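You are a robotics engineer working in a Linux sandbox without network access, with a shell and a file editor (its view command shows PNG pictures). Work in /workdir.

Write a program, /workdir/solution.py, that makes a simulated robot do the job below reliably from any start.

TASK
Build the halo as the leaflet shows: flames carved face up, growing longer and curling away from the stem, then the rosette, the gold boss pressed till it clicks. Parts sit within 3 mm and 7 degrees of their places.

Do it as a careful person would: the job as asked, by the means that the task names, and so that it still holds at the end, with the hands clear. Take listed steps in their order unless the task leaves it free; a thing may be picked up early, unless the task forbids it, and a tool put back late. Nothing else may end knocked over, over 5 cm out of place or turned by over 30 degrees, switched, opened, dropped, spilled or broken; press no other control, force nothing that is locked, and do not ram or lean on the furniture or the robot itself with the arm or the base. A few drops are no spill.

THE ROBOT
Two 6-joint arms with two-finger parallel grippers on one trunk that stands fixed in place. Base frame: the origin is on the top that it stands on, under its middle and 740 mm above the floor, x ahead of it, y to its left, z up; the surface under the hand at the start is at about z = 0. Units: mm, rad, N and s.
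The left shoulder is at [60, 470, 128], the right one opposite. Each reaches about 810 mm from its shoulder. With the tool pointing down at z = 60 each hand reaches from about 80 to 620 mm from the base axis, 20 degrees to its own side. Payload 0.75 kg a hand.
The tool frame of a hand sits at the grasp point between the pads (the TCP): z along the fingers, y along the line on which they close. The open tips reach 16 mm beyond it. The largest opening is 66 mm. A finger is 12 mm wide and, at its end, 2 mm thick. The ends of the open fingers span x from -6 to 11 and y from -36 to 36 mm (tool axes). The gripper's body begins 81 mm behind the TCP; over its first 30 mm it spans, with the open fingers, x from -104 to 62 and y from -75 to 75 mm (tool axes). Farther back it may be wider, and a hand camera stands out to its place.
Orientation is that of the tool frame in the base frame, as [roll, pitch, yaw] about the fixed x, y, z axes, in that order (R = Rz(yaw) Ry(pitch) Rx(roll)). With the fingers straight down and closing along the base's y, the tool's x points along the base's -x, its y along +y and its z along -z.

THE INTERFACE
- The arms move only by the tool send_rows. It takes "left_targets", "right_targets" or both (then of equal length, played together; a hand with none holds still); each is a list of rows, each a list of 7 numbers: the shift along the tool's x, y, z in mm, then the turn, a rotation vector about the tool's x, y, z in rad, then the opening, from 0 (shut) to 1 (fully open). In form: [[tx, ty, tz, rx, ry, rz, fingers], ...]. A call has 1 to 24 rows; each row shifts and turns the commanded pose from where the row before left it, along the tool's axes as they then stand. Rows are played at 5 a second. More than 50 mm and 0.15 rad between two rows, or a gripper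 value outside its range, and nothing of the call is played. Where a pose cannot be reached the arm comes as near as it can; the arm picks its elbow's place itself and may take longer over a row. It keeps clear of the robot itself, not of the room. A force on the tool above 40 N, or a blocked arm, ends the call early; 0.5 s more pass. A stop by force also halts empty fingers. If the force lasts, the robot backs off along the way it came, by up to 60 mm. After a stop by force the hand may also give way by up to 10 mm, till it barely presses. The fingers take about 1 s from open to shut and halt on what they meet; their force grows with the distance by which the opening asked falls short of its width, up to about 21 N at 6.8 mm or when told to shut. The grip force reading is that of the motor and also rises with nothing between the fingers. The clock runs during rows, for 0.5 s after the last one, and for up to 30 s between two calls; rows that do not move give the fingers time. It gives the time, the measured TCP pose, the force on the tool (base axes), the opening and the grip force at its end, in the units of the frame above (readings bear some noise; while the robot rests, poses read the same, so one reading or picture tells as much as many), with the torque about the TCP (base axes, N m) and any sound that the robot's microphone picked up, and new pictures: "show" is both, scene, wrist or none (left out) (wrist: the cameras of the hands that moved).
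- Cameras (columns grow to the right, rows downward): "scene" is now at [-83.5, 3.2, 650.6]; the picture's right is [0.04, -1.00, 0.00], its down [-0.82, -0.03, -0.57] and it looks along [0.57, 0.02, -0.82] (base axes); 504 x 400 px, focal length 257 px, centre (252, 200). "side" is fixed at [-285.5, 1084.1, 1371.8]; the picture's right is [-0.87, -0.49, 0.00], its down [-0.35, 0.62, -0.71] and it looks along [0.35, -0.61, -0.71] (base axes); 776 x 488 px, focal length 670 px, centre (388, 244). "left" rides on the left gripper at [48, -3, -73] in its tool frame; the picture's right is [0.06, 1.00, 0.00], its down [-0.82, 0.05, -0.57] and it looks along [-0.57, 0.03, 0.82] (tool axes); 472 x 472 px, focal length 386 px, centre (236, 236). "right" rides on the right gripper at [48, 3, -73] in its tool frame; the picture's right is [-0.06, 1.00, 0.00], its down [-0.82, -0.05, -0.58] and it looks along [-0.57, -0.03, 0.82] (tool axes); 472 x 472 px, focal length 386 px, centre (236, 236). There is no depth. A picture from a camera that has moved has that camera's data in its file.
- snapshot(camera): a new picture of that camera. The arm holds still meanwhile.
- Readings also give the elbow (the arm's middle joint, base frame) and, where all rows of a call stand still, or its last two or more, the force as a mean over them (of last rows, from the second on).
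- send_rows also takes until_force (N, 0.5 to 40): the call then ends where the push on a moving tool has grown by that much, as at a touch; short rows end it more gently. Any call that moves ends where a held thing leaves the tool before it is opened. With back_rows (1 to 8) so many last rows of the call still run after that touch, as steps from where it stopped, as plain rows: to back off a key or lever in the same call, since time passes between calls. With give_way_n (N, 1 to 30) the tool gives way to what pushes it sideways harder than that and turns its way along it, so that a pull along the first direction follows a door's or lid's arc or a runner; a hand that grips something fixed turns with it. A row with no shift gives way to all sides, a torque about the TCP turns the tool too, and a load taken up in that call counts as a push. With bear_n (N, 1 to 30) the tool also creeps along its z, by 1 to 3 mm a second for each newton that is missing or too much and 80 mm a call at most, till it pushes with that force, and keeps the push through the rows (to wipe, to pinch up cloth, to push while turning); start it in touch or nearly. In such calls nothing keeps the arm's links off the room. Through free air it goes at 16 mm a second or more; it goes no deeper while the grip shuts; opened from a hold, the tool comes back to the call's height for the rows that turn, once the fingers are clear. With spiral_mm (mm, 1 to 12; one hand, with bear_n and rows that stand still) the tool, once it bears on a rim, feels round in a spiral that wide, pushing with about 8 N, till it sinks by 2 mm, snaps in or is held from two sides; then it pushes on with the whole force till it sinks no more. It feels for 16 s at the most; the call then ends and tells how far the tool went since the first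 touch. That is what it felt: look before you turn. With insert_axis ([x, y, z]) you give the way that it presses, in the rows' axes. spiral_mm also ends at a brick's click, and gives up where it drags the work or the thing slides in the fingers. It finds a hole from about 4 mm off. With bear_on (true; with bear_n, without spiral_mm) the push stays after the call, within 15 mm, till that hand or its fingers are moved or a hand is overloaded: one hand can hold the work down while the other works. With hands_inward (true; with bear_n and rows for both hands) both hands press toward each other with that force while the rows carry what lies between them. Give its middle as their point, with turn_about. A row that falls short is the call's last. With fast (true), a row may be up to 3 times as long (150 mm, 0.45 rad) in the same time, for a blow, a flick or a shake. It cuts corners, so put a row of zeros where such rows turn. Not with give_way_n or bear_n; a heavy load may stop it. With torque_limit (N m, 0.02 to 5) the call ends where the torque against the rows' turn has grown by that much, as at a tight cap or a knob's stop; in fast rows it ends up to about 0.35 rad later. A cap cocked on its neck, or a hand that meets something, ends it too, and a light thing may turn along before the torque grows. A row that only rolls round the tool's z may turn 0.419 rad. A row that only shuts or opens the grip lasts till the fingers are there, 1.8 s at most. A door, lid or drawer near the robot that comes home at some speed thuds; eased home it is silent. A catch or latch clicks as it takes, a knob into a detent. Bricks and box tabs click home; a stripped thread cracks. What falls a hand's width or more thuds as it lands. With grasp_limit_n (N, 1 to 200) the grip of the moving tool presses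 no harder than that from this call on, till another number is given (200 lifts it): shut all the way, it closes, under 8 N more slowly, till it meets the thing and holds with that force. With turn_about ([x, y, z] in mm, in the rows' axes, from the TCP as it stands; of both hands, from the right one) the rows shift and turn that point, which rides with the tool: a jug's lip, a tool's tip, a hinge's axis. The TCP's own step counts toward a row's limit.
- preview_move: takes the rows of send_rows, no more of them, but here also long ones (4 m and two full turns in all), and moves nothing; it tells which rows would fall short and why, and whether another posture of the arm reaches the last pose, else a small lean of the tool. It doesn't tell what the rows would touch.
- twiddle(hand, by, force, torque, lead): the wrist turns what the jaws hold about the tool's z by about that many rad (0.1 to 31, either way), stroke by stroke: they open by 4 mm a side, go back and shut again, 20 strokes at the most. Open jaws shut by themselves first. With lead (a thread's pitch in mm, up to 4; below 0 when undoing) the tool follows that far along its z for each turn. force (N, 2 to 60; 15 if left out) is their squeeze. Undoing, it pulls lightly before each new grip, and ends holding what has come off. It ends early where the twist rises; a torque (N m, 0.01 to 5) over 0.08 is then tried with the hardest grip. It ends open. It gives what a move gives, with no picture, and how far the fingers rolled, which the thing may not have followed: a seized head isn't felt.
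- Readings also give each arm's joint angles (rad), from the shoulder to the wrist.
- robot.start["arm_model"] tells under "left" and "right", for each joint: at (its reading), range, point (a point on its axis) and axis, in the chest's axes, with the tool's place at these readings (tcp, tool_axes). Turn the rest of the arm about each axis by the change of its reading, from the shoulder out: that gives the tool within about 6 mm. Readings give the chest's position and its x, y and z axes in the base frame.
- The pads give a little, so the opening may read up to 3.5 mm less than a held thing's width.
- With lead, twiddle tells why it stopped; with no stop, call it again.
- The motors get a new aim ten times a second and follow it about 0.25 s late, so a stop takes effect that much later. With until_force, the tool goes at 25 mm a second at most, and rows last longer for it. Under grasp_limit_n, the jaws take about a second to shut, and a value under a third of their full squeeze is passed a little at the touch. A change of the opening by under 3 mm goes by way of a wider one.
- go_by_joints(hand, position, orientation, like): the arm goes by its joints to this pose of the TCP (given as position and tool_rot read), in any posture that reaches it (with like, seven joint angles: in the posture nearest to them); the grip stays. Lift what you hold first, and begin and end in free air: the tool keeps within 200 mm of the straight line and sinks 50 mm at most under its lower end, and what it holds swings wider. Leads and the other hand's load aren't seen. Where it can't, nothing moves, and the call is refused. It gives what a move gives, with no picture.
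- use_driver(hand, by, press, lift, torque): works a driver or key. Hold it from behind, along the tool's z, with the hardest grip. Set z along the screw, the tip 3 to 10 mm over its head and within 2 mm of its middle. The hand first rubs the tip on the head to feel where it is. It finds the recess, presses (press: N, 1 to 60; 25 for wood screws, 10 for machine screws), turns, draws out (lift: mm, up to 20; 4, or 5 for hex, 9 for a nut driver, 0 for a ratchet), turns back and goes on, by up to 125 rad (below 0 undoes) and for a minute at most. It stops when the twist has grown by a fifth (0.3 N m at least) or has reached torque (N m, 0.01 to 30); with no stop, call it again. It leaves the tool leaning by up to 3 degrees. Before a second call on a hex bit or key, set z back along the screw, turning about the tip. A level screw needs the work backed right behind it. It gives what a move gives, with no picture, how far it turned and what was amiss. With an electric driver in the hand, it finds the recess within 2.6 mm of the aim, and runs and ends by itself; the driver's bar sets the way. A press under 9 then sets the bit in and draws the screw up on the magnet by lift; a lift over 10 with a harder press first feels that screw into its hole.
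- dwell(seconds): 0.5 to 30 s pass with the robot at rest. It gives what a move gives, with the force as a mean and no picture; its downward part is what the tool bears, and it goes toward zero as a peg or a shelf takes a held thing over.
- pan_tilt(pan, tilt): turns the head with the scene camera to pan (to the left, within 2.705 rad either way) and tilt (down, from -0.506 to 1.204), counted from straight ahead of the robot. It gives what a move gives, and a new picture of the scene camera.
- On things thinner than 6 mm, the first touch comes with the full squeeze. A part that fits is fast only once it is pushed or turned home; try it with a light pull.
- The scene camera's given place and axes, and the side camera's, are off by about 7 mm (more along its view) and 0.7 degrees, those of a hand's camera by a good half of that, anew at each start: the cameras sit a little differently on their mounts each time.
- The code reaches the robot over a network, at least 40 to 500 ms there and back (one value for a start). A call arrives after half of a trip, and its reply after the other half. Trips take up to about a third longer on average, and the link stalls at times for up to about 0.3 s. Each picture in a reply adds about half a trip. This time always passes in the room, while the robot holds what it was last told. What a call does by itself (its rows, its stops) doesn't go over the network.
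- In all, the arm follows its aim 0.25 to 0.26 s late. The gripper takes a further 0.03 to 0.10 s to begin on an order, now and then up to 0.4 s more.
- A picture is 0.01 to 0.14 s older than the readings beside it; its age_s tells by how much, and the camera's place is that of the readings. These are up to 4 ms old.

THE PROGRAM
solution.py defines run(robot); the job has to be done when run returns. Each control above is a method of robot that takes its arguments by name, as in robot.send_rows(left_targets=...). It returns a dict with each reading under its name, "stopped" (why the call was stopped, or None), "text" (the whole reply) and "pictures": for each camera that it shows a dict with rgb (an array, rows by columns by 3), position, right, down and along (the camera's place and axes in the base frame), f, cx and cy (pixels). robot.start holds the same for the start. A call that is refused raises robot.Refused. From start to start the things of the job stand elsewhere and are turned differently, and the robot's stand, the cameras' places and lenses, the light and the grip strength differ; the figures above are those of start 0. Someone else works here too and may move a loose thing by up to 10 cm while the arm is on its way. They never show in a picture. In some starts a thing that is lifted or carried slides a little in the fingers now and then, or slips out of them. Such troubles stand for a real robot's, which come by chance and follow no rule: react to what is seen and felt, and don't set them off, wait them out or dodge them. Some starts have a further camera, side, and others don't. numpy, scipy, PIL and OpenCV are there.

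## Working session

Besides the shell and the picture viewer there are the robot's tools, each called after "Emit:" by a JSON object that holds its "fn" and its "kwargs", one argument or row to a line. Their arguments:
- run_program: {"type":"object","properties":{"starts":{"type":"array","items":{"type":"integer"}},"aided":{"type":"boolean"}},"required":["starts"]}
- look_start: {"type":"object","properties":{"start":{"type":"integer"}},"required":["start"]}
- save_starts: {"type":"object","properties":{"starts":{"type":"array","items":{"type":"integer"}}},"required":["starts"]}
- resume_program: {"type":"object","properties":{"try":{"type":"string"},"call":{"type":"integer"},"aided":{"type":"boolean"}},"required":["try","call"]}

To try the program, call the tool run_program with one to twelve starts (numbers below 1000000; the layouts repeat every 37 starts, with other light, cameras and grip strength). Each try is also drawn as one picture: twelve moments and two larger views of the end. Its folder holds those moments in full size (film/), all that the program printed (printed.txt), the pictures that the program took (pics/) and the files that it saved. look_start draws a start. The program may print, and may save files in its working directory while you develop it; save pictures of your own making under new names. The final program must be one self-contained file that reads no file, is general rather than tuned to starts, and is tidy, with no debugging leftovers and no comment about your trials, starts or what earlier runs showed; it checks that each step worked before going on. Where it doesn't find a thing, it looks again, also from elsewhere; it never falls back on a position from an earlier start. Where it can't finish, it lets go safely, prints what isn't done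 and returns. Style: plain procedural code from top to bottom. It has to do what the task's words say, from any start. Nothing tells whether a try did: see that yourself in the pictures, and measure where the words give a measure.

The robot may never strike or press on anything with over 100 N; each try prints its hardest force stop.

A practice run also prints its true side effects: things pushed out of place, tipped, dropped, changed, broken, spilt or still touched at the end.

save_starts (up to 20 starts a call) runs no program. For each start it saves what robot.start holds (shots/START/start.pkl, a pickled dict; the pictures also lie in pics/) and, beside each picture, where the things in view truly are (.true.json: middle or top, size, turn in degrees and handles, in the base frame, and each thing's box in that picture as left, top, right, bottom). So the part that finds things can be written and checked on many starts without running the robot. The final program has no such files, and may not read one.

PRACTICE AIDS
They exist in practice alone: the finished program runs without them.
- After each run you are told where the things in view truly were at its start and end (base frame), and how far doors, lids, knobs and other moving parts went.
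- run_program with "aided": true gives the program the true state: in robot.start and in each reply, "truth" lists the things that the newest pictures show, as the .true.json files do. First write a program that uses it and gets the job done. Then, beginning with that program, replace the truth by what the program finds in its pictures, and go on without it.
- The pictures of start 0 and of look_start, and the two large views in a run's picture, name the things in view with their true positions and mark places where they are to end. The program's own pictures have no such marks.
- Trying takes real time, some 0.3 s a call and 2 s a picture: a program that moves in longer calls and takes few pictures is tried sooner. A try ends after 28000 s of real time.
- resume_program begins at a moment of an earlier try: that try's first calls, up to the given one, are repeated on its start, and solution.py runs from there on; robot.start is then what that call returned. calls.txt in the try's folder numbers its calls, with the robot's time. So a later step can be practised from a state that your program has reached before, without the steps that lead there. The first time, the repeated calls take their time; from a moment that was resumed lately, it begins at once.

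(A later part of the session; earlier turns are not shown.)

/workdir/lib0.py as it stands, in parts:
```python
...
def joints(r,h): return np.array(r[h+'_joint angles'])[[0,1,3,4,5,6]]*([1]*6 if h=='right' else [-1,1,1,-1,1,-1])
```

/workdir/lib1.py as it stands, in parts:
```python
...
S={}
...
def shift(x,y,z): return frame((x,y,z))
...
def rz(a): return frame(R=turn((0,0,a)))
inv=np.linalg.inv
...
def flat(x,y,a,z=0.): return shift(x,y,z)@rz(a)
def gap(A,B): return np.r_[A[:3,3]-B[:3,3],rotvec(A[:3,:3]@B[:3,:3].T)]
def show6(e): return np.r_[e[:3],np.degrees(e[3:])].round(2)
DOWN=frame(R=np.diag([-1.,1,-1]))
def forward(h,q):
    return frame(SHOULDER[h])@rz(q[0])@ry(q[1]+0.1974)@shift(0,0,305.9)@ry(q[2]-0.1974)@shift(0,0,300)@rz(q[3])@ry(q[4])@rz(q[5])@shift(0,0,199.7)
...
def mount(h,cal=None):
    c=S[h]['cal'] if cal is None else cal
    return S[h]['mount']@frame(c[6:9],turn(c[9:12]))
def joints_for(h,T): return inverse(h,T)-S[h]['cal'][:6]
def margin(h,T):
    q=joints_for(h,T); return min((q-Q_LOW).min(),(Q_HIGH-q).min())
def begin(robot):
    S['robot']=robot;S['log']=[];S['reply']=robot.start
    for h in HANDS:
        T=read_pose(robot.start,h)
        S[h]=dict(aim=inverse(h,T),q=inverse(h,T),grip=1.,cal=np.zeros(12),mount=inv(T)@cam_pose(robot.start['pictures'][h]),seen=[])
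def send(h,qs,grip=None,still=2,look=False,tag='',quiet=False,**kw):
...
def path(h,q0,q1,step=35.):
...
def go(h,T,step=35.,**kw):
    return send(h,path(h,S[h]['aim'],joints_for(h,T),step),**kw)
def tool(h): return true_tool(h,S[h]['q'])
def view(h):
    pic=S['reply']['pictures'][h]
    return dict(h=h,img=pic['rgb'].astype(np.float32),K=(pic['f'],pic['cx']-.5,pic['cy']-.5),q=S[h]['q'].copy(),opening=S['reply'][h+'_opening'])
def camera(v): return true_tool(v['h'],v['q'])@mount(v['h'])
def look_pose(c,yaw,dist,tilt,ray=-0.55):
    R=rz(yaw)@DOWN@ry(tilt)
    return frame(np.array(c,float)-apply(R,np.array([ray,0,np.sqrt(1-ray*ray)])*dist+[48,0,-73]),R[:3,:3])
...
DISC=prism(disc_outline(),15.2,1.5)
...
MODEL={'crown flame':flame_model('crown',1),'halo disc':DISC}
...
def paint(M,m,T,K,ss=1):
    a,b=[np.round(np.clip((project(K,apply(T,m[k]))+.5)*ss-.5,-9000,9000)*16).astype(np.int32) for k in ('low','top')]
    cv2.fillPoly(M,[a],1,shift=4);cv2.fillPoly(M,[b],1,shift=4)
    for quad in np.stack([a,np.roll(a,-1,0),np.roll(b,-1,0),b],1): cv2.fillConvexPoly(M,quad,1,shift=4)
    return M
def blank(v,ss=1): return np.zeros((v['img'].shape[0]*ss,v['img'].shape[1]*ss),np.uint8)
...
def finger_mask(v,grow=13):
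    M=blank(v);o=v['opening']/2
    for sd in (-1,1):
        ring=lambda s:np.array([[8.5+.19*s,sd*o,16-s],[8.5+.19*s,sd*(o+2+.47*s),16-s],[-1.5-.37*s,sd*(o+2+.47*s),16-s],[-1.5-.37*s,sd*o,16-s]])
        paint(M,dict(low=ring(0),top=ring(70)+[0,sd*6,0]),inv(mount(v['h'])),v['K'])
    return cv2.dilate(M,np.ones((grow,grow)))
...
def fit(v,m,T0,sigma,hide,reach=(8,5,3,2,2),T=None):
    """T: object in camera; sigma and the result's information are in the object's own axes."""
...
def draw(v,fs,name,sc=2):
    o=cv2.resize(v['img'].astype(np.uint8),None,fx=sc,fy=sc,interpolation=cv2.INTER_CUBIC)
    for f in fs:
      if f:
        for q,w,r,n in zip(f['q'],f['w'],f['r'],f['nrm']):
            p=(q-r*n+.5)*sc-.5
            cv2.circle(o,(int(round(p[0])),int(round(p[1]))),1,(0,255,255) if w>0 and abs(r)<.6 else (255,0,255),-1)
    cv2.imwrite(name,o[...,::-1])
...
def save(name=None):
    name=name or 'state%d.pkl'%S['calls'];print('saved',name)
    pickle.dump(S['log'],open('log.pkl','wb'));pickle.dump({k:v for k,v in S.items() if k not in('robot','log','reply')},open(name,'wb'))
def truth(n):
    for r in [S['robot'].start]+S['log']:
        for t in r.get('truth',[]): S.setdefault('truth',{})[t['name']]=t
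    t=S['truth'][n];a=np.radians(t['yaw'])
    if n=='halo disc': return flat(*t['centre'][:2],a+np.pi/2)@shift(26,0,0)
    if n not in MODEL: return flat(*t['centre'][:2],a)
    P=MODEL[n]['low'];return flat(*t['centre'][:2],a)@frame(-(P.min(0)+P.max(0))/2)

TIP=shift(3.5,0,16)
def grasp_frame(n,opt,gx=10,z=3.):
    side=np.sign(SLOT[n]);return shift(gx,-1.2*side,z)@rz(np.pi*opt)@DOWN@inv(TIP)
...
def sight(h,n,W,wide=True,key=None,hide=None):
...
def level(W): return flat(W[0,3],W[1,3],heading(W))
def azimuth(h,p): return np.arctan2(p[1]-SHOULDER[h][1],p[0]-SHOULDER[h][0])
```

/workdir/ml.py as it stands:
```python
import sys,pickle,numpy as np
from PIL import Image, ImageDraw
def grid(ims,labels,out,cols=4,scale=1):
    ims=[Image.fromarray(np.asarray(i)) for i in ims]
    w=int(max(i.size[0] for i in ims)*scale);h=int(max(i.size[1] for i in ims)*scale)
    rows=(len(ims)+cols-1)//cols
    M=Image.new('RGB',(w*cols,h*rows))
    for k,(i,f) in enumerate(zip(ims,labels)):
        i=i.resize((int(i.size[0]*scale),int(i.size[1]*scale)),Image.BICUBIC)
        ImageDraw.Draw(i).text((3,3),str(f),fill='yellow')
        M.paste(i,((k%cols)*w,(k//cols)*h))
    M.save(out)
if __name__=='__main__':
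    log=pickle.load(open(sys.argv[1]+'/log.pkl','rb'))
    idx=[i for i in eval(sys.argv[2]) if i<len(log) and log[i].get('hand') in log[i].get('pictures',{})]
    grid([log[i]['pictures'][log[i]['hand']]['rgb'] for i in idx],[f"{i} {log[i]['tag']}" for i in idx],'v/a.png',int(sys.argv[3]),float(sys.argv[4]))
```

```bash
cd /workdir; head -14 runs/006_start24/printed.txt; ls runs/006_start24 runs/006_start24/pics; cat runs/006_start24/calls.txt | cut -c1-150; cat > mm.py <<'E'
import sys,glob
from ml import grid
from PIL import Image
import numpy as np
fs=[f for a in sys.argv[3:] for f in sorted(glob.glob(a))]
grid([np.array(Image.open(f).convert('RGB').resize((472,int(472*Image.open(f).size[1]/Image.open(f).size[0])),Image.LANCZOS)) for f in fs],[f.split('/')[-1] for f in fs],'v/a.png',int(sys.argv[1]),float(sys.argv[2]))
E
python3 mm.py 2 1 'runs/006_start24/f007.png' 'runs/006_start24/f013.png' 'runs/006_start24/f015.png' 'runs/006_start24/pics/019_right.png'
```

```text
True /workdir/runs/006_start24
0  left [333.4 430.2 229.8] dq [ 2.7  9.6 -8.1 -0.3 -3.6  2.1] [8.5, -0.2, 2.0] 66.0 0.2 
1 disc right [245.5 -16.6 151.3] dq [  3.6   1.1  12.5 -15.1  -1.4   1.4] [-4.8, -10.7, -2.2] 65.8 0.1 
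  sight halo disc 469 0.8 [-11.13  13.34  -0.01  -0.02  -0.07   0.92]
2 disc right [267.  -44.9  97.8] dq [  8.4  28.8  -6.3 -19.    9.7  14.4] [6.2, 12.7, 0.3] 65.8 0.1 
  sight halo disc 410 0.83 [ 2.27 -1.73  0.01 -0.05  0.    0.23]
3 disc right [242.9  -0.6 114.2] dq [  5.    8.3  22.7 -16.1   4.7  20.3] [-2.0, -6.1, -2.3] 65.8 0.0 
  sight halo disc 519 0.87 [ 1.33  0.    0.01  0.06  0.07 -0.47]
4 disc right [224.2  -6.8 100.1] dq [  6.2   1.5  11.7 -18.4  -4.9   3.5] [-5.4, -13.0, -2.5] 65.8 0.1 
  sight halo disc 370 0.87 [-0.31  0.1   0.   -0.01 -0.05  0.14]
5 disc right [223.   36.6 112.4] dq [ -0.1  -3.3  23.3 -14.6  -3.5  -3.7] [-4.3, -16.0, -2.1] 65.8 0.0 
  sight halo disc 452 0.89 [ 0.08  0.09  0.05 -0.05  0.01 -0.01]
[-0.   -0.01  0.    0.05  0.02 -0.   -3.13  1.54  1.61  0.    0.    0.  ]
margin 0.026509205762466514
runs/006_start24:
calls.txt
f001.png
f002.png
f003.png
f004.png
f005.png
f006.png
f007.png
f013.png
f015.png
film
film.png
pics
printed.txt
solution.py

runs/006_start24/pics:
000_left.json
000_left.png
000_right.json
000_right.png
000_scene.json
000_scene.png
000_side.json
000_side.png
002_right.json
002_right.png
004_right.json
004_right.png
005_right.json
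005_right.png
009_right.json
009_right.png
010_right.json
010_right.png
014_right.json
014_right.png
015_right.json
015_right.png
022_right.json
022_right.png
023_right.json
023_right.png
027_right.json
027_right.png
1 1.7 s send_rows
2 5.9 s send_rows
3 10.2 s send_rows
4 15.1 s send_rows
5 21.8 s send_rows
6 23.6 s send_rows
7 29.0 s send_rows
8 35.6 s send_rows
9 39.9 s send_rows
10 42.3 s send_rows
11 44.6 s send_rows
12 45.9 s send_rows
13 47.1 s send_rows
14 48.4 s send_rows
15 50.2 s send_rows
16 52.1 s send_rows
17 57.9 s send_rows
18 61.5 s send_rows
19 63.2 s send_rows
```

View /workdir/v/a.png

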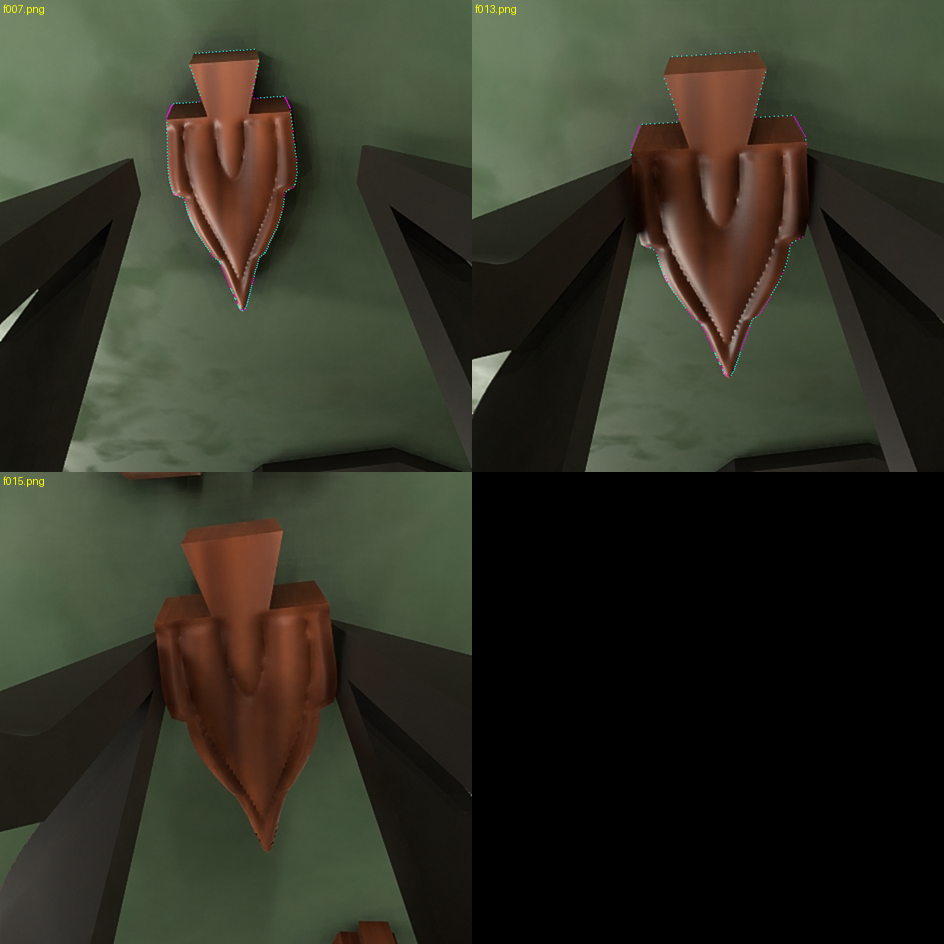

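```bash
cd /workdir; cat >> lib1.py <<'E'
def grow(M,k): return cv2.dilate(M,np.ones((k,k)))
def in_hand(h,n,D=None,wide=False):
    v=view(h);hide=finger_mask(v)
    if D is not None: hide|=grow(paint(blank(v),DISC,inv(camera(v))@D,v['K']),11)
    f=fit(v,MODEL[n],inv(mount(h))@S['hold'],[3,3,2,.05,.05,.08],hide,(16,12,8,5,3,2,2) if wide else (8,5,3,2,2));draw(v,[f],'h%03d.png'%(len(S['log'])-1))
    print('  in hand',f['n'],round(f['share'],2),show6(gap(inv(S['hold'])@mount(h)@f['T'],np.eye(4))));S['hold']=mount(h)@f['T']
def see_disc(h,n,wide=False):
    v=view(h);hide=finger_mask(v)
    if n: hide|=grow(paint(blank(v),MODEL[n],inv(mount(h))@S['hold'],v['K']),11)
    f=fit(v,DISC,inv(camera(v))@S['D'],[3,3,.3,.002,.002,.05],hide,(16,10,6,4,3,2,2) if wide else (6,4,3,2,2));draw(v,[f],'d%03d.png'%(len(S['log'])-1))
    W=camera(v)@f['T'];print('  disc',f['n'],round(f['share'],2),show6(gap(inv(S['D'])@W,np.eye(4))))
    return W
def slot_of(D,k): return D@rz(k*np.pi/5)@shift(65,0,0)
def offset(h,D,k): return gap(inv(slot_of(D,k))@tool(h)@S['hold'],np.eye(4))
def load(robot,f):
    S.update(pickle.load(open(f,'rb')));S['robot']=robot;S['log']=[];S['reply']=robot.start
E
cat > exp3.py <<'E'
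def run(robot):
    begin(robot);h='right'
    D=truth('halo disc');n='right long flame'
    go('left',shift(330,430,230)@DOWN)
    for yaw,dist,tilt in [(0,230,0.3),(1,200,-.15),(2.4,200,0.3),(-0.7,180,0.2),(-2.4,200,0)]:
        go(h,look_pose(D[:3,3]+[0,0,12],azimuth(h,D[:3,3])+yaw,dist,tilt,-.45),look=True,still=4,tag='disc')
        D=level(sight(h,'halo disc',D,key=0))
    F=truth(n);G=grasp_frame(n,0)
    print('margin',margin(h,F@G))
    go(h,shift(0,0,110)@F@G,look=True,still=4,tag='over');F=level(sight(h,n,F))
    go(h,shift(0,0,30)@F@G,look=True,still=4,tag='over',grip=56/66);F=level(sight(h,n,F,False))
    e=S[h]['aim']-S[h]['q']
    send(h,path(h,S[h]['aim'],joints_for(h,F@G)+e,10),still=3,tag='down')
    print('err',show6(gap(tool(h),F@G)))
    send(h,[],grip=0,still=5,tag='shut',look=True);S['hold']=inv(tool(h))@F;print('hold vs plan',show6(gap(G@S['hold'],np.eye(4))))
    go(h,shift(0,0,35)@F@G,look=True,still=4,tag='lift');in_hand(h,n,wide=True)
    S['D']=D;k=-1
    slot=slot_of(D,k);print('margin',margin(h,slot@inv(S['hold'])))
    go(h,slot@shift(30,0,45)@inv(S['hold']),still=2,tag='carry')
    go(h,slot@shift(30,0,30)@inv(S['hold']),look=True,still=4,tag='look');in_hand(h,n,D,True)
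    T=slot@shift(0,0,24)@inv(S['hold']);q=joints_for(h,T);rng=np.random.default_rng(0)
    go(h,T,still=3,look=True,tag='hover');S['D']=see_disc(h,n,True);print(show6(offset(h,S['D'],k)))
    save()
    for back,rows in (([15,-30,25,15,15,15],3),([15,-30,-25,15,15,15],3),([15,-30,25,15,15,15],8),([30,-50,-40,30,30,30],1)):
        back=np.array(back)/1000
        for j in range(5):
            t=q+rng.normal(0,.0015,6)
            send(h,[t+back]*3+[t+back*(1-(i+1)/rows) for i in range(rows)],still=3,look=True,tag='rep');see_disc(h,n)
    for j in range(6):
        t=q+rng.normal(0,.0015,6)+[0,-.01,0,0,0,0]
        send(h,[t+np.array([8,18,22,10,10,10])/1000*a*(-1)**i for i,a in enumerate(np.linspace(1.6,.2,10)) for _ in (0,1)]+[t],still=3,look=True,tag='dith');see_disc(h,n)
    save()
E
cat lib1.py exp3.py > solution.py
```

```text
(no output)
```

Emit:
{"fn": "run_program", "kwargs": {
  "starts": [24],
  "aided": true
}}

```text
start 24: the program crashed; ended at 105 s after 36 calls; force stops 0; side effects: halo long right is still touched; picture: runs/007_start24/film.png
truly, at the start (base frame, mm): halo disc middle [230.0, -18.0, 19.0], turned -52.0 degrees; crown flame middle [264.0, -248.0, 8.0], turned -145.0 degrees; left long flame middle [179.0, 311.0, 8.0], turned -88.0 degrees; right long flame middle [434.0, -301.0, 8.0], turned -78.0 degrees; left medium flame middle [370.0, 272.0, 8.0], turned -138.0 degrees; right medium flame middle [183.0, 173.0, 8.0], turned -24.0 degrees; left short flame middle [338.0, -360.0, 8.0], turned 126.0 degrees; right short flame middle [278.0, 296.0, 8.0], turned -149.0 degrees; left tiny flame middle [401.0, 91.0, 8.0], turned 60.0 degrees; right tiny flame middle [453.0, -149.0, 8.0], turned 11.0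 degrees; lotus rosette middle [432.0, -51.0, 7.0], turned 134.0 degrees; gold boss middle [302.0, 144.0, 9.0], turned -9.0 degrees; lantern roof middle [365.0, 545.0, 32.0], turned -90.0 degrees; bud finial middle [240.0, 450.0, 21.0], turned -90.0 degrees; battery candle middle [240.0, 650.0, 31.0], turned -90.0 degrees; lantern leaflet middle [618.0, 790.0, 133.0], turned -90.0 degrees
truly, at the end (base frame, mm): halo disc middle [208.0, -18.0, 19.0], turned -54.0 degrees; crown flame middle [264.0, -248.0, 8.0], turned -145.0 degrees; left long flame middle [179.0, 311.0, 8.0], turned -88.0 degrees; right long flame middle [344.0, 4.0, 29.0], turned 2.0 degrees; left medium flame middle [370.0, 272.0, 8.0], turned -138.0 degrees; right medium flame middle [183.0, 173.0, 8.0], turned -24.0 degrees; left short flame middle [338.0, -360.0, 8.0], turned 126.0 degrees; right short flame middle [278.0, 296.0, 8.0], turned -149.0 degrees; left tiny flame middle [401.0, 91.0, 8.0], turned 60.0 degrees; right tiny flame middle [453.0, -149.0, 8.0], turned 11.0 degrees; lotus rosette middle [432.0, -51.0, 7.0], turned 134.0 degrees; gold boss middle [302.0, 144.0, 9.0], turned -9.0 degrees; bud finial middle [240.0, 450.0, 21.0], turned -90.0 degrees; lantern roof middle [365.0, 545.0, 32.0], turned -90.0 degrees; halo leaflet middle [602.0, 73.0, 133.0], turned -90.0 degrees; battery candle middle [240.0, 650.0, 31.0], turned -90.0 degrees
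 39.4] dq [  2.3  12.8 -11.4 -12.8  14.5  -1.6] [-7.3, -13.4, 0.2] 37.4 31.7 
  disc 15 0.12 [-0.25  0.12 -0.    0.    0.   -1.69]
25 rep right [316.5   7.1  37.1] dq [  1.8  13.3  -9.9 -12.9  10.4   2.7] [-8.4, -14.5, -0.8] 37.3 32.1 
  disc 15 0.13 [-0.    0.08 -0.    0.    0.   -1.76]
26 rep right [317.4   8.1  38.3] dq [  0.8  17.6 -18.6 -10.6  13.5  -3. ] [-1.1, -1.5, 2.3] 37.3 31.5 
  disc 14 0.11 [-0.72  0.46 -0.    0.    0.   -1.63]
27 rep right [317.2   6.8  36.6] dq [  0.   16.  -14.6  -7.5  16.3   1. ] [-7.0, -14.2, -0.1] 37.3 31.8 
  disc 5 0.04 [-0.41  1.28 -0.   -0.   -0.   -1.22]
28 rep right [318.5   6.6  37.3] dq [ -0.7  16.7 -14.9  -9.3  14.4  -5.8] [-7.3, -12.8, -0.2] 37.3 32.0 
  disc 0 0.0 [ 0. -0.  0. -0. -0.  0.]
29 rep right [321.6   8.7  42.9] dq [ -5.5  10.9 -24.4  -5.9  12.6  -0.6] [0.7, 0.8, 3.1] 37.3 31.9 
  disc 0 0.0 [ 0. -0. -0.  0.  0.  0.]
30 rep right [321.5   8.4  43.8] dq [ -6.6  11.6 -21.7  -3.9  13.3  -1.9] [1.8, 2.1, 3.3] 37.3 32.1 
  disc 0 0.0 [ 0.  0. -0. -0. -0. -0.]
31 rep right [319.4   7.1  42.9] dq [-3.   2.  -2.8 -6.4  1.5 -0.2] [0.5, 2.0, 3.7] 37.3 32.3 
  disc 0 0.0 [-0.  0. -0. -0.  0.  0.]
32 rep right [321.4   8.7  40.1] dq [ -0.6  15.1 -19.3 -12.    6.6   3.3] [0.1, 3.0, 3.5] 37.3 31.8 
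  disc 0 0.0 [ 0.  0. -0.  0.  0.  0.]
33 rep right [319.    8.3  39.6] dq [ -3.9  14.8 -16.6  -6.    6.1  -3.7] [-1.9, -4.6, 1.6] 37.3 31.7 
  disc 0 0.0 [ 0.  0. -0.  0.  0.  0.]
Traceback (most recent call last):
  File "solution.py", line 298, in run
    send(h,[t+np.array([8,18,22,10,10,10])/1000*a*(-1)**i for i,a in enumerate(np.linspace(1.6,.2,10)) for _ in (0,1)]+[t],still=3,look=True,tag='dith');see_disc(h,n)
    ~~~~^^^^^^^^^^^^^^^^^^^^^^^^^^^^^^^^^^^^^^^^^^^^^^^^^^^^^^^^^^^^^^^^^^^^^^^^^^^^^^^^^^^^^^^^^^^^^^^^^^^^^^^^^^^^^^^^^^^^^^^^^^^^^^^^^^^^^^^^^^^^^^^^
  File "solution.py", line 62, in send
    r=S['robot'].send_rows(**{h+'_targets':rows[:24]},show='wrist' if look and len(rows)<=24 else 'none',**kw);rows=rows[24:];S['calls']=S.get('calls',0)+1
Refused: row 3 steps farther than a row can; nothing moved
```

```bash
cd /workdir; tail -n +12 runs/007_start24/printed.txt | sed 's/right//' | cut -c1-125
```

```text
margin 0.7999659978310703
6 over  [ 427.  -293.4  122.4] dq [-4.2  3.5 18.  -8.6 -6.6 -1.2] [2.8, 1.9, -2.1] 65.8 0.1 
  sight  long flame 228 0.97 [-8.52 -6.57  0.73  0.03 -0.24  1.22]
7 over  [ 424.2 -285.    52.7] dq [-8.1 -5.3 -5.9 -6.8  5.5 -3.6] [1.2, 0.5, 4.0] 55.9 0.0 
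  sight  long flame 245 0.96 [-0.06 -0.07  1.24 -0.01 -0.1  -0.02]
8 down  [ 422.1 -280.9   20.2] dq [ -6.7  -5.4 -10.5  -9.8   6.6  -1.3] [1.6, 0.2, 4.4] 55.9 0.0 
err [ 1.27  0.75  1.16 -0.03 -0.24  0.05]
9 shut  [ 421.4 -282.7   19.2] dq [-9.9 -8.3 -1.7 -9.9 -0.5 -1.7] [3.9, 2.5, 8.3] 37.6 32.7 
hold vs plan [-1.25 -0.42 -0.13 -0.3   0.07  0.12]
10 lift  [ 419.7 -284.9   44.5] dq [-4.4 24.5 -1.7 -3.3  5.9 -5.7] [1.0, 0.2, -6.5] 37.6 32.3 
  in hand 187 0.86 [-1.29  0.99  0.88  0.72  0.29 -4.48]
margin 0.4284479478200397
11 carry  [349.8   8.   60.4] dq [-2.   5.8 -0.9 -8.7  3.5  0.3] [-9.4, -16.2, -1.4] 37.4 31.8 
12 look  [350.9   9.1  49.7] dq [ -2.4   4.4 -12.6  -9.5  10.1   0.4] [1.2, 2.4, 3.0] 37.4 31.7 
  in hand 190 0.9 [ 1.58  0.84 -0.36 -0.01 -0.04 -2.36]
13 hover  [319.1   3.3  27. ] dq [ -4.8  30.1  -2.1 -12.    4.4   1. ] [4.0, 7.2, -3.6] 37.4 32.2 
  disc 2 0.02 [ 1.04  0.34  0.   -0.   -0.    0.73]
[ 1.78 -7.57  8.51 -1.94  0.39 -0.92]
saved state15.pkl
14 rep  [315.6   5.6  39.3] dq [ 1.7  4.6  2.5 -9.1  8.6  4.1] [-7.4, -13.1, 0.7] 37.4 32.2 
  disc 17 0.16 [-0.18  0.17 -0.   -0.   -0.   -1.71]
15 rep  [315.4   5.5  37.8] dq [ 1.   3.3  9.1 -9.6  3.2  4.8] [-3.0, -4.6, 0.8] 37.4 32.3 
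  disc 17 0.16 [-0.02 -0.11  0.    0.   -0.   -1.7 ]
16 rep  [318.9   4.5  41.2] dq [  0.6  -0.4   8.6 -12.4   3.4   7.1] [-3.0, -6.2, 2.4] 37.4 32.0 
  disc 13 0.1 [-0.12  0.04 -0.    0.    0.   -1.7 ]
17 rep  [315.8   4.8  37.9] dq [-1.5  4.2  6.  -6.   7.8  1.5] [-8.1, -13.1, 0.8] 37.4 31.8 
  disc 17 0.16 [-0.27  0.01 -0.    0.   -0.   -1.77]
18 rep  [315.3   4.9  38.1] dq [ 1.2  5.6  6.2 -9.7  9.3  6.5] [-6.3, -11.7, 0.5] 37.4 31.6 
  disc 17 0.15 [-0.18 -0.02 -0.    0.   -0.   -1.64]
19 rep  [318.    7.3  39.8] dq [ 0.   6.6 -1.5 -7.3  0.4  3.9] [0.9, 0.8, 1.4] 37.4 32.0 
  disc 14 0.11 [-0.18  0.08 -0.    0.    0.   -1.66]
20 rep  [316.9   7.5  39.9] dq [ 1.8  6.4 -3.  -9.4  4.2  2.5] [-3.8, -5.5, 0.9] 37.4 31.5 
  disc 15 0.12 [-0.13  0.13 -0.    0.   -0.   -1.75]
21 rep  [317.    7.8  40.7] dq [-0.6  4.3 -3.6 -8.3  0.9  2.1] [-1.5, 0.4, 1.7] 37.4 31.7 
  disc 15 0.11 [-0.18 -0.01 -0.    0.   -0.   -1.69]
22 rep  [318.1   7.8  40.6] dq [ -1.5   9.1 -13.7 -11.4  10.8   2.1] [-3.1, -6.1, 1.1] 37.4 31.9 
  disc 13 0.1 [-0.11  0.05 -0.    0.   -0.   -1.72]
23 rep  [319.3   8.4  42.1] dq [  0.2   5.   -8.8 -10.2   3.2  -0.6] [-2.3, -3.6, 2.1] 37.4 31.9 
  disc 11 0.09 [-0.16 -0.04 -0.    0.    0.   -1.64]
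24 rep  [317.    6.2  39.4] dq [  2.3  12.8 -11.4 -12.8  14.5  -1.6] [-7.3, -13.4, 0.2] 37.4 31.7 
  disc 15 0.12 [-0.25  0.12 -0.    0.    0.   -1.69]
25 rep  [316.5   7.1  37.1] dq [  1.8  13.3  -9.9 -12.9  10.4   2.7] [-8.4, -14.5, -0.8] 37.3 32.1 
  disc 15 0.13 [-0.    0.08 -0.    0.    0.   -1.76]
26 rep  [317.4   8.1  38.3] dq [  0.8  17.6 -18.6 -10.6  13.5  -3. ] [-1.1, -1.5, 2.3] 37.3 31.5 
  disc 14 0.11 [-0.72  0.46 -0.    0.    0.   -1.63]
27 rep  [317.2   6.8  36.6] dq [  0.   16.  -14.6  -7.5  16.3   1. ] [-7.0, -14.2, -0.1] 37.3 31.8 
  disc 5 0.04 [-0.41  1.28 -0.   -0.   -0.   -1.22]
28 rep  [318.5   6.6  37.3] dq [ -0.7  16.7 -14.9  -9.3  14.4  -5.8] [-7.3, -12.8, -0.2] 37.3 32.0 
  disc 0 0.0 [ 0. -0.  0. -0. -0.  0.]
29 rep  [321.6   8.7  42.9] dq [ -5.5  10.9 -24.4  -5.9  12.6  -0.6] [0.7, 0.8, 3.1] 37.3 31.9 
  disc 0 0.0 [ 0. -0. -0.  0.  0.  0.]
30 rep  [321.5   8.4  43.8] dq [ -6.6  11.6 -21.7  -3.9  13.3  -1.9] [1.8, 2.1, 3.3] 37.3 32.1 
  disc 0 0.0 [ 0.  0. -0. -0. -0. -0.]
31 rep  [319.4   7.1  42.9] dq [-3.   2.  -2.8 -6.4  1.5 -0.2] [0.5, 2.0, 3.7] 37.3 32.3 
  disc 0 0.0 [-0.  0. -0. -0.  0.  0.]
32 rep  [321.4   8.7  40.1] dq [ -0.6  15.1 -19.3 -12.    6.6   3.3] [0.1, 3.0, 3.5] 37.3 31.8 
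  disc 0 0.0 [ 0.  0. -0.  0.  0.  0.]
33 rep  [319.    8.3  39.6] dq [ -3.9  14.8 -16.6  -6.    6.1  -3.7] [-1.9, -4.6, 1.6] 37.3 31.7 
  disc 0 0.0 [ 0.  0. -0.  0.  0.  0.]
Traceback (most recent call last):
  File "solution.py", line 298, in run
    send(h,[t+np.array([8,18,22,10,10,10])/1000*a*(-1)**i for i,a in enumerate(np.linspace(1.6,.2,10)) for _ in (0,1)]+[t],st
    ~~~~^^^^^^^^^^^^^^^^^^^^^^^^^^^^^^^^^^^^^^^^^^^^^^^^^^^^^^^^^^^^^^^^^^^^^^^^^^^^^^^^^^^^^^^^^^^^^^^^^^^^^^^^^^^^^^^^^^^^^
  File "solution.py", line 62, in send
    r=S['robot'].send_rows(**{h+'_targets':rows[:24]},show='wrist' if look and len(rows)<=24 else 'none',**kw);rows=rows[24:]
Refused: row 3 steps farther than a row can; nothing moved
```

```bash
cd /workdir; R=runs/007_start24; ls $R/pics/*right.png | sed -n '9,13p;32,40p'; python3 mm.py 3 .8 $R/h010.png $R/h012.png $R/d013.png $R/d014.png $R/d025.png $R/d033.png
```

```text
runs/007_start24/pics/016_right.png
runs/007_start24/pics/017_right.png
runs/007_start24/pics/020_right.png
runs/007_start24/pics/022_right.png
runs/007_start24/pics/023_right.png
runs/007_start24/pics/051_right.png
```

View /workdir/v/a.png

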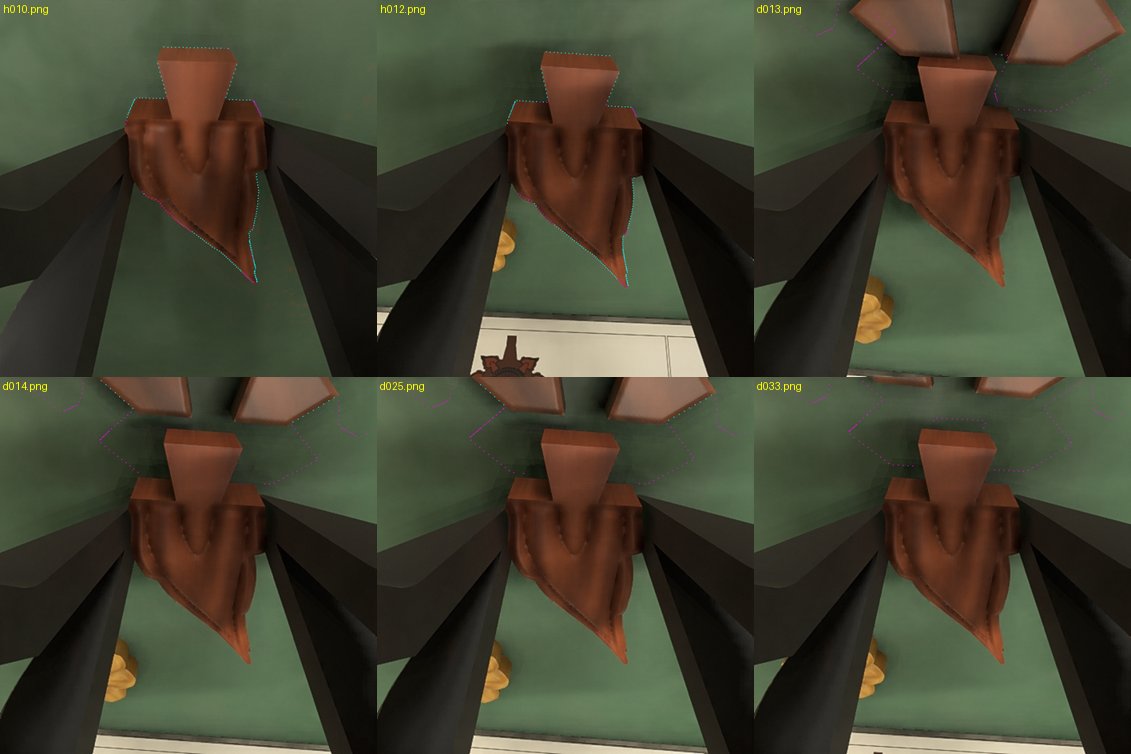

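```bash
cd /workdir; python3 -c "
from PIL import Image
import numpy as np
i=Image.open('runs/007_start24/pics/023_right.png').crop((110,0,470,150)).resize((1260,525),Image.BICUBIC)
a=(np.asarray(i)/255.)**.7*255
Image.fromarray(a.astype('uint8')).save('v/a.png')"
```

```text
(no output)
```

View /workdir/v/a.png

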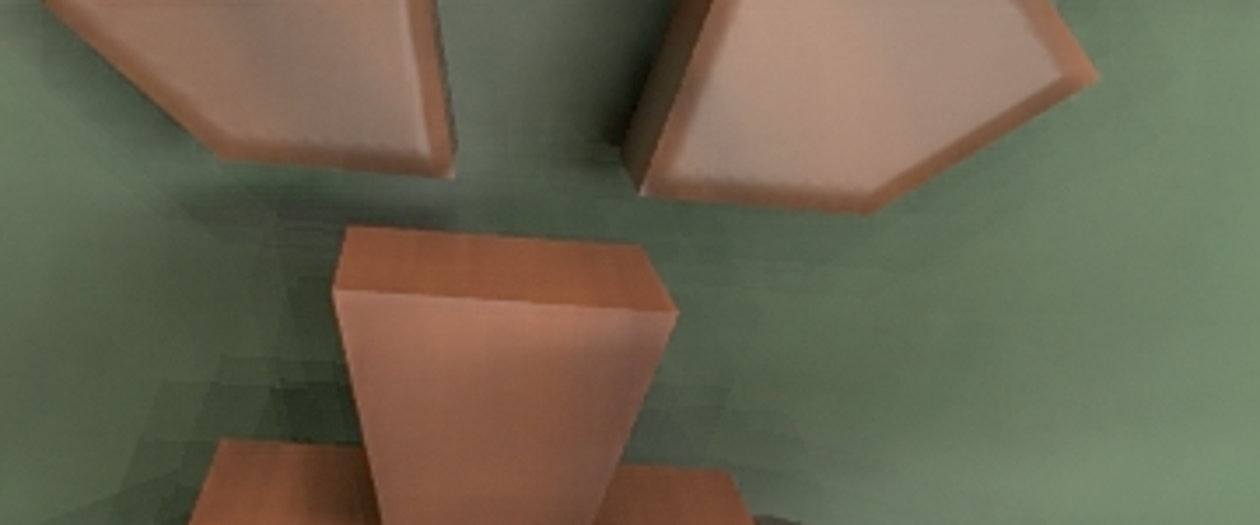

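```bash
cd /workdir; cat > exp4.py <<'E'
def run(robot):
    begin(robot);h='right'
    go('left',shift(330,430,230)@DOWN)
    T=flat(270,-50,-1.,90)@DOWN
    go(h,T,still=4);q=S[h]['aim'].copy()
    amp=np.array([1,2,2,1.3,1.3,1.3])/1000
    for s in list(range(1,25))+list(range(24,-25,-1))+list(range(-24,25))+list(range(24,-1,-1)):
        send(h,[q+amp*s],still=0,tag='tri',quiet=True)
    for i in range(6): send(h,[],still=5,tag='rest',quiet=True)
    rng=np.random.default_rng(0)
    for A,n,hold in (([8,22,20,10,10,10],10,2),([8,22,20,10,10,10],20,1),([16,44,40,20,20,20],20,1)):
      for j in range(10):
        t=q+rng.normal(0,.003,6)
        send(h,[t+np.array(A)/1000*a*(-1)**i for i,a in enumerate(np.linspace(1.3,.2,n)) for _ in range(hold)]+[t],still=2,tag='dith%d%d'%(A[0],n),quiet=True,fast=True)
    for rows in (1,4,12):
      for j in range(10):
        t=q+rng.normal(0,.002,6);back=np.array([20,-60,-50,30,30,30])/1000
        send(h,[t+back]*6+[t+back*(1-(i+1)/rows) for i in range(rows)],still=2,tag='rep%d'%rows,quiet=True,fast=True)
    save()
E
cat lib1.py exp4.py > solution.py
```

```text
(no output)
```

Emit:
{"fn": "run_program", "kwargs": {
  "starts": [24],
  "aided": true
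}}

```text
start 24: the program ran to its end; ended at 401 s after 215 calls; force stops 0; side effects: none; picture: runs/008_start24/film.png
truly, at the start (base frame, mm): halo disc middle [230.0, -18.0, 19.0], turned -52.0 degrees; crown flame middle [264.0, -248.0, 8.0], turned -145.0 degrees; left long flame middle [179.0, 311.0, 8.0], turned -88.0 degrees; right long flame middle [434.0, -301.0, 8.0], turned -78.0 degrees; left medium flame middle [370.0, 272.0, 8.0], turned -138.0 degrees; right medium flame middle [183.0, 173.0, 8.0], turned -24.0 degrees; left short flame middle [338.0, -360.0, 8.0], turned 126.0 degrees; right short flame middle [278.0, 296.0, 8.0], turned -149.0 degrees; left tiny flame middle [401.0, 91.0, 8.0], turned 60.0 degrees; right tiny flame middle [453.0, -149.0, 8.0], turned 11.0 degrees; lotus rosette middle [432.0, -51.0, 7.0], turned 134.0 degrees; gold boss middle [302.0, 144.0, 9.0], turned -9.0 degrees; lantern roof middle [365.0, 545.0, 32.0], turned -90.0 degrees; bud finial middle [240.0, 450.0, 21.0], turned -90.0 degrees; battery candle middle [240.0, 650.0, 31.0], turned -90.0 degrees; lantern leaflet middle [618.0, 790.0, 133.0], turned -90.0 degrees
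truly, at the end (base frame, mm): halo disc middle [230.0, -18.0, 19.0], turned -52.0 degrees; crown flame middle [264.0, -248.0, 8.0], turned -145.0 degrees; left long flame middle [179.0, 311.0, 8.0], turned -88.0 degrees; right long flame middle [434.0, -301.0, 8.0], turned -78.0 degrees; left medium flame middle [370.0, 272.0, 8.0], turned -138.0 degrees; right medium flame middle [183.0, 173.0, 8.0], turned -24.0 degrees; left short flame middle [338.0, -360.0, 8.0], turned 126.0 degrees; right short flame middle [278.0, 296.0, 8.0], turned -149.0 degrees; left tiny flame middle [401.0, 91.0, 8.0], turned 60.0 degrees; right tiny flame middle [453.0, -149.0, 8.0], turned 11.0 degrees; lotus rosette middle [432.0, -51.0, 7.0], turned 134.0 degrees; gold boss middle [302.0, 144.0, 9.0], turned -9.0 degrees; bud finial middle [240.0, 450.0, 21.0], turned -90.0 degrees; lantern roof middle [365.0, 545.0, 32.0], turned -90.0 degrees; battery candle middle [240.0, 650.0, 31.0], turned -90.0 degrees; halo leaflet middle [602.0, 73.0, 133.0], turned -90.0 degrees
0  left [333.4 430.2 229.8] dq [ 2.7  9.6 -8.1 -0.3 -3.6  2.1] [8.5, -0.2, 2.0] 66.0 0.2 
1  right [271.7 -54.9  87.8] dq [ -3.2  -2.7  12.1 -11.6   1.3  -1.3] [-5.1, -9.5, -0.9] 65.8 0.1 
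saved state215.pkl
```

```bash
cd /workdir; cat > plot.py <<'E'
import numpy as np,cv2
def plot(series,name='v/a.png',w=1100,hh=150):
    out=[]
    for title,curves in series:
        im=np.full((hh,w,3),255,np.uint8);lo=min(np.min(c) for c in curves);hi=max(np.max(c) for c in curves)
        for c,col in zip(curves,[(200,0,0),(0,0,220),(0,150,0),(0,0,0)]):
            P=np.c_[np.linspace(40,w-5,len(c)),hh-8-(np.array(c)-lo)/(hi-lo+1e-9)*(hh-16)].astype(np.int32)
            cv2.polylines(im,[P],False,col,1,cv2.LINE_AA)
        cv2.putText(im,f'{title} {lo:.1f}..{hi:.1f}',(2,12),0,.4,(0,0,0));im[-1]=128;out.append(im)
    cv2.imwrite(name,np.vstack(out))
E
python3 - <<'E'
from lib1 import *
from plot import plot
import lib0
log=pickle.load(open('runs/008_start24/log.pkl','rb'))
L=[r for r in log if r['tag'] in('tri','rest')]
A=np.array([r['aim'] for r in L]);Q=np.array([lib0.joints(r,'right') for r in L]);
plot([(f'j{j}',[(A[:,j]-A[0,j])*1000,(Q[:,j]-A[0,j])*1000]) for j in range(6)])
for tag in sorted({r['tag'] for r in log}):
    E=np.array([r['q']-r['aim'] for r in log if r['tag']==tag])*1000
    print(tag,E.mean(0),E.std(0))
E
```

```text
 [-0.24  3.45  2.01 -5.93 -1.14  0.43] [ 2.97  6.15 10.13  5.64  2.42  1.72]
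dith1620 [  2.83  13.49   0.18 -13.77   0.31   4.84] [1.3  3.71 5.97 0.86 2.77 1.95]
dith810 [  1.57  14.53  -1.23 -14.23   1.45   4.28] [1.62 2.61 3.45 0.97 3.16 2.35]
dith820 [  2.68  12.88   3.48 -13.64   1.17   4.28] [1.31 2.51 3.68 1.04 3.03 1.51]
rep1 [ 3.83  1.71 -6.59 -9.37  6.94  8.08] [2.02 2.48 4.59 1.85 4.54 3.36]
rep12 [  4.5    3.99  -2.26 -11.38  -0.49   7.65] [1.37 2.99 3.91 2.14 2.32 2.48]
rep4 [ 5.92  2.4  -6.62 -9.98  5.49  9.05] [2.21 2.24 2.33 2.39 1.99 2.67]
rest [  4.01  30.23  -0.57 -15.74   4.64   3.88] [0.4  1.07 1.51 0.63 0.94 0.69]
tri [  1.38  13.41   0.72 -14.78   2.64   3.6 ] [ 3.11 12.57  4.68  2.61  3.43  3.06]
```

View /workdir/v/a.png

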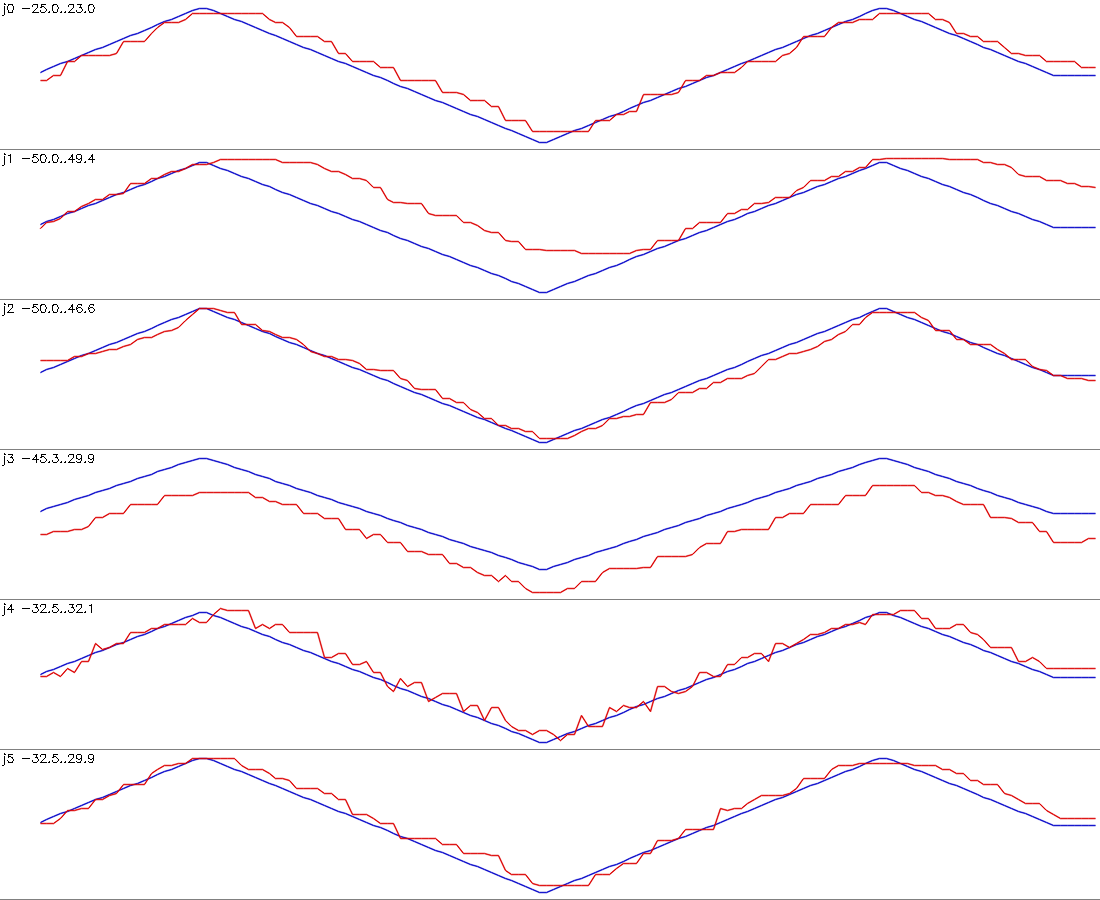

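```bash
cd /workdir; python3 - <<'E'
from lib1 import *
from plot import plot
import lib0
log=pickle.load(open('runs/008_start24/log.pkl','rb'));h='right'
def cart(r):
    A=forward(h,r['aim'])@TIP;B=forward(h,r['q'])@TIP;e=gap(B,A);R=rz(r['aim'][0])[:3,:3]
    return np.r_[R.T@e[:3],np.degrees(R.T@e[3:])]
for tag in sorted({r['tag'] for r in log}):
    E=np.array([cart(r) for r in log if r['tag']==tag])
    print(tag,E.mean(0),E.std(0))
E=np.array([cart(r) for r in log if r['tag'] in('tri','rest')])
F=np.array([rz(-r['aim'][0])[:3,:3]@r['right_wrist_force'] for r in log if r['tag'] in('tri','rest')])
plot([(n,[E[:,i]]) for i,n in enumerate(['rad','tan','z'])]+[('F'+n,[F[:,i]]) for i,n in enumerate(['rad','tan','z'])],hh=110)
for r in [r for r in log if r['tag']=='rest']: print(lib0.joints(r,h)*1000,r['right_position'],r['right_wrist_force'])
E
```

```text
 [-0.22 -1.6  -1.23 -0.33  0.25  0.06] [3.58 2.29 1.02 0.31 0.37 0.02]
dith1620 [-0.89 -1.52 -6.42 -0.76  0.8   0.11] [1.46 0.63 1.69 0.05 0.23 0.1 ]
dith810 [-0.78 -2.21 -6.51 -0.78  0.84  0.08] [0.91 0.75 1.04 0.05 0.21 0.13]
dith820 [-2.05 -1.57 -7.06 -0.75  1.    0.14] [1.02 0.45 1.39 0.06 0.26 0.16]
rep1 [ 0.39 -0.14  1.07 -0.52  0.11 -0.1 ] [0.65 0.77 0.85 0.1  0.13 0.17]
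rep12 [ 0.57 -0.24 -1.25 -0.63  0.07  0.  ] [0.64 0.67 0.52 0.12 0.11 0.09]
rep4 [ 0.68  0.72  0.76 -0.55  0.07 -0.02] [0.37 0.84 0.71 0.13 0.11 0.12]
rest [ -2.67  -1.38 -14.06  -0.87   1.96   0.27] [0.45 0.12 0.87 0.04 0.13 0.04]
tri [-1.56 -2.41 -6.55 -0.81  0.96  0.13] [2.35 1.8  6.79 0.14 1.02 0.12]
[1112.  473. 1417.  -16. 1290. 2110.] [269.7, -53.0, 74.8] [2.4, 3.3, -4.3]
[1112.  471. 1415.  -16. 1290. 2110.] [270.0, -52.7, 75.1] [1.8, 3.8, -3.6]
[1112.  471. 1415.  -16. 1290. 2110.] [270.2, -52.5, 75.9] [1.1, 4.0, -3.0]
[1110.  469. 1415.  -16. 1290. 2110.] [270.3, -52.3, 76.4] [2.0, 4.6, -3.2]
[1110.  469. 1414.  -14. 1290. 2110.] [270.1, -52.0, 76.8] [2.2, 4.3, -3.7]
[1110.  468. 1414.  -14. 1290. 2110.] [270.2, -51.9, 77.2] [2.8, 3.9, -3.1]
```

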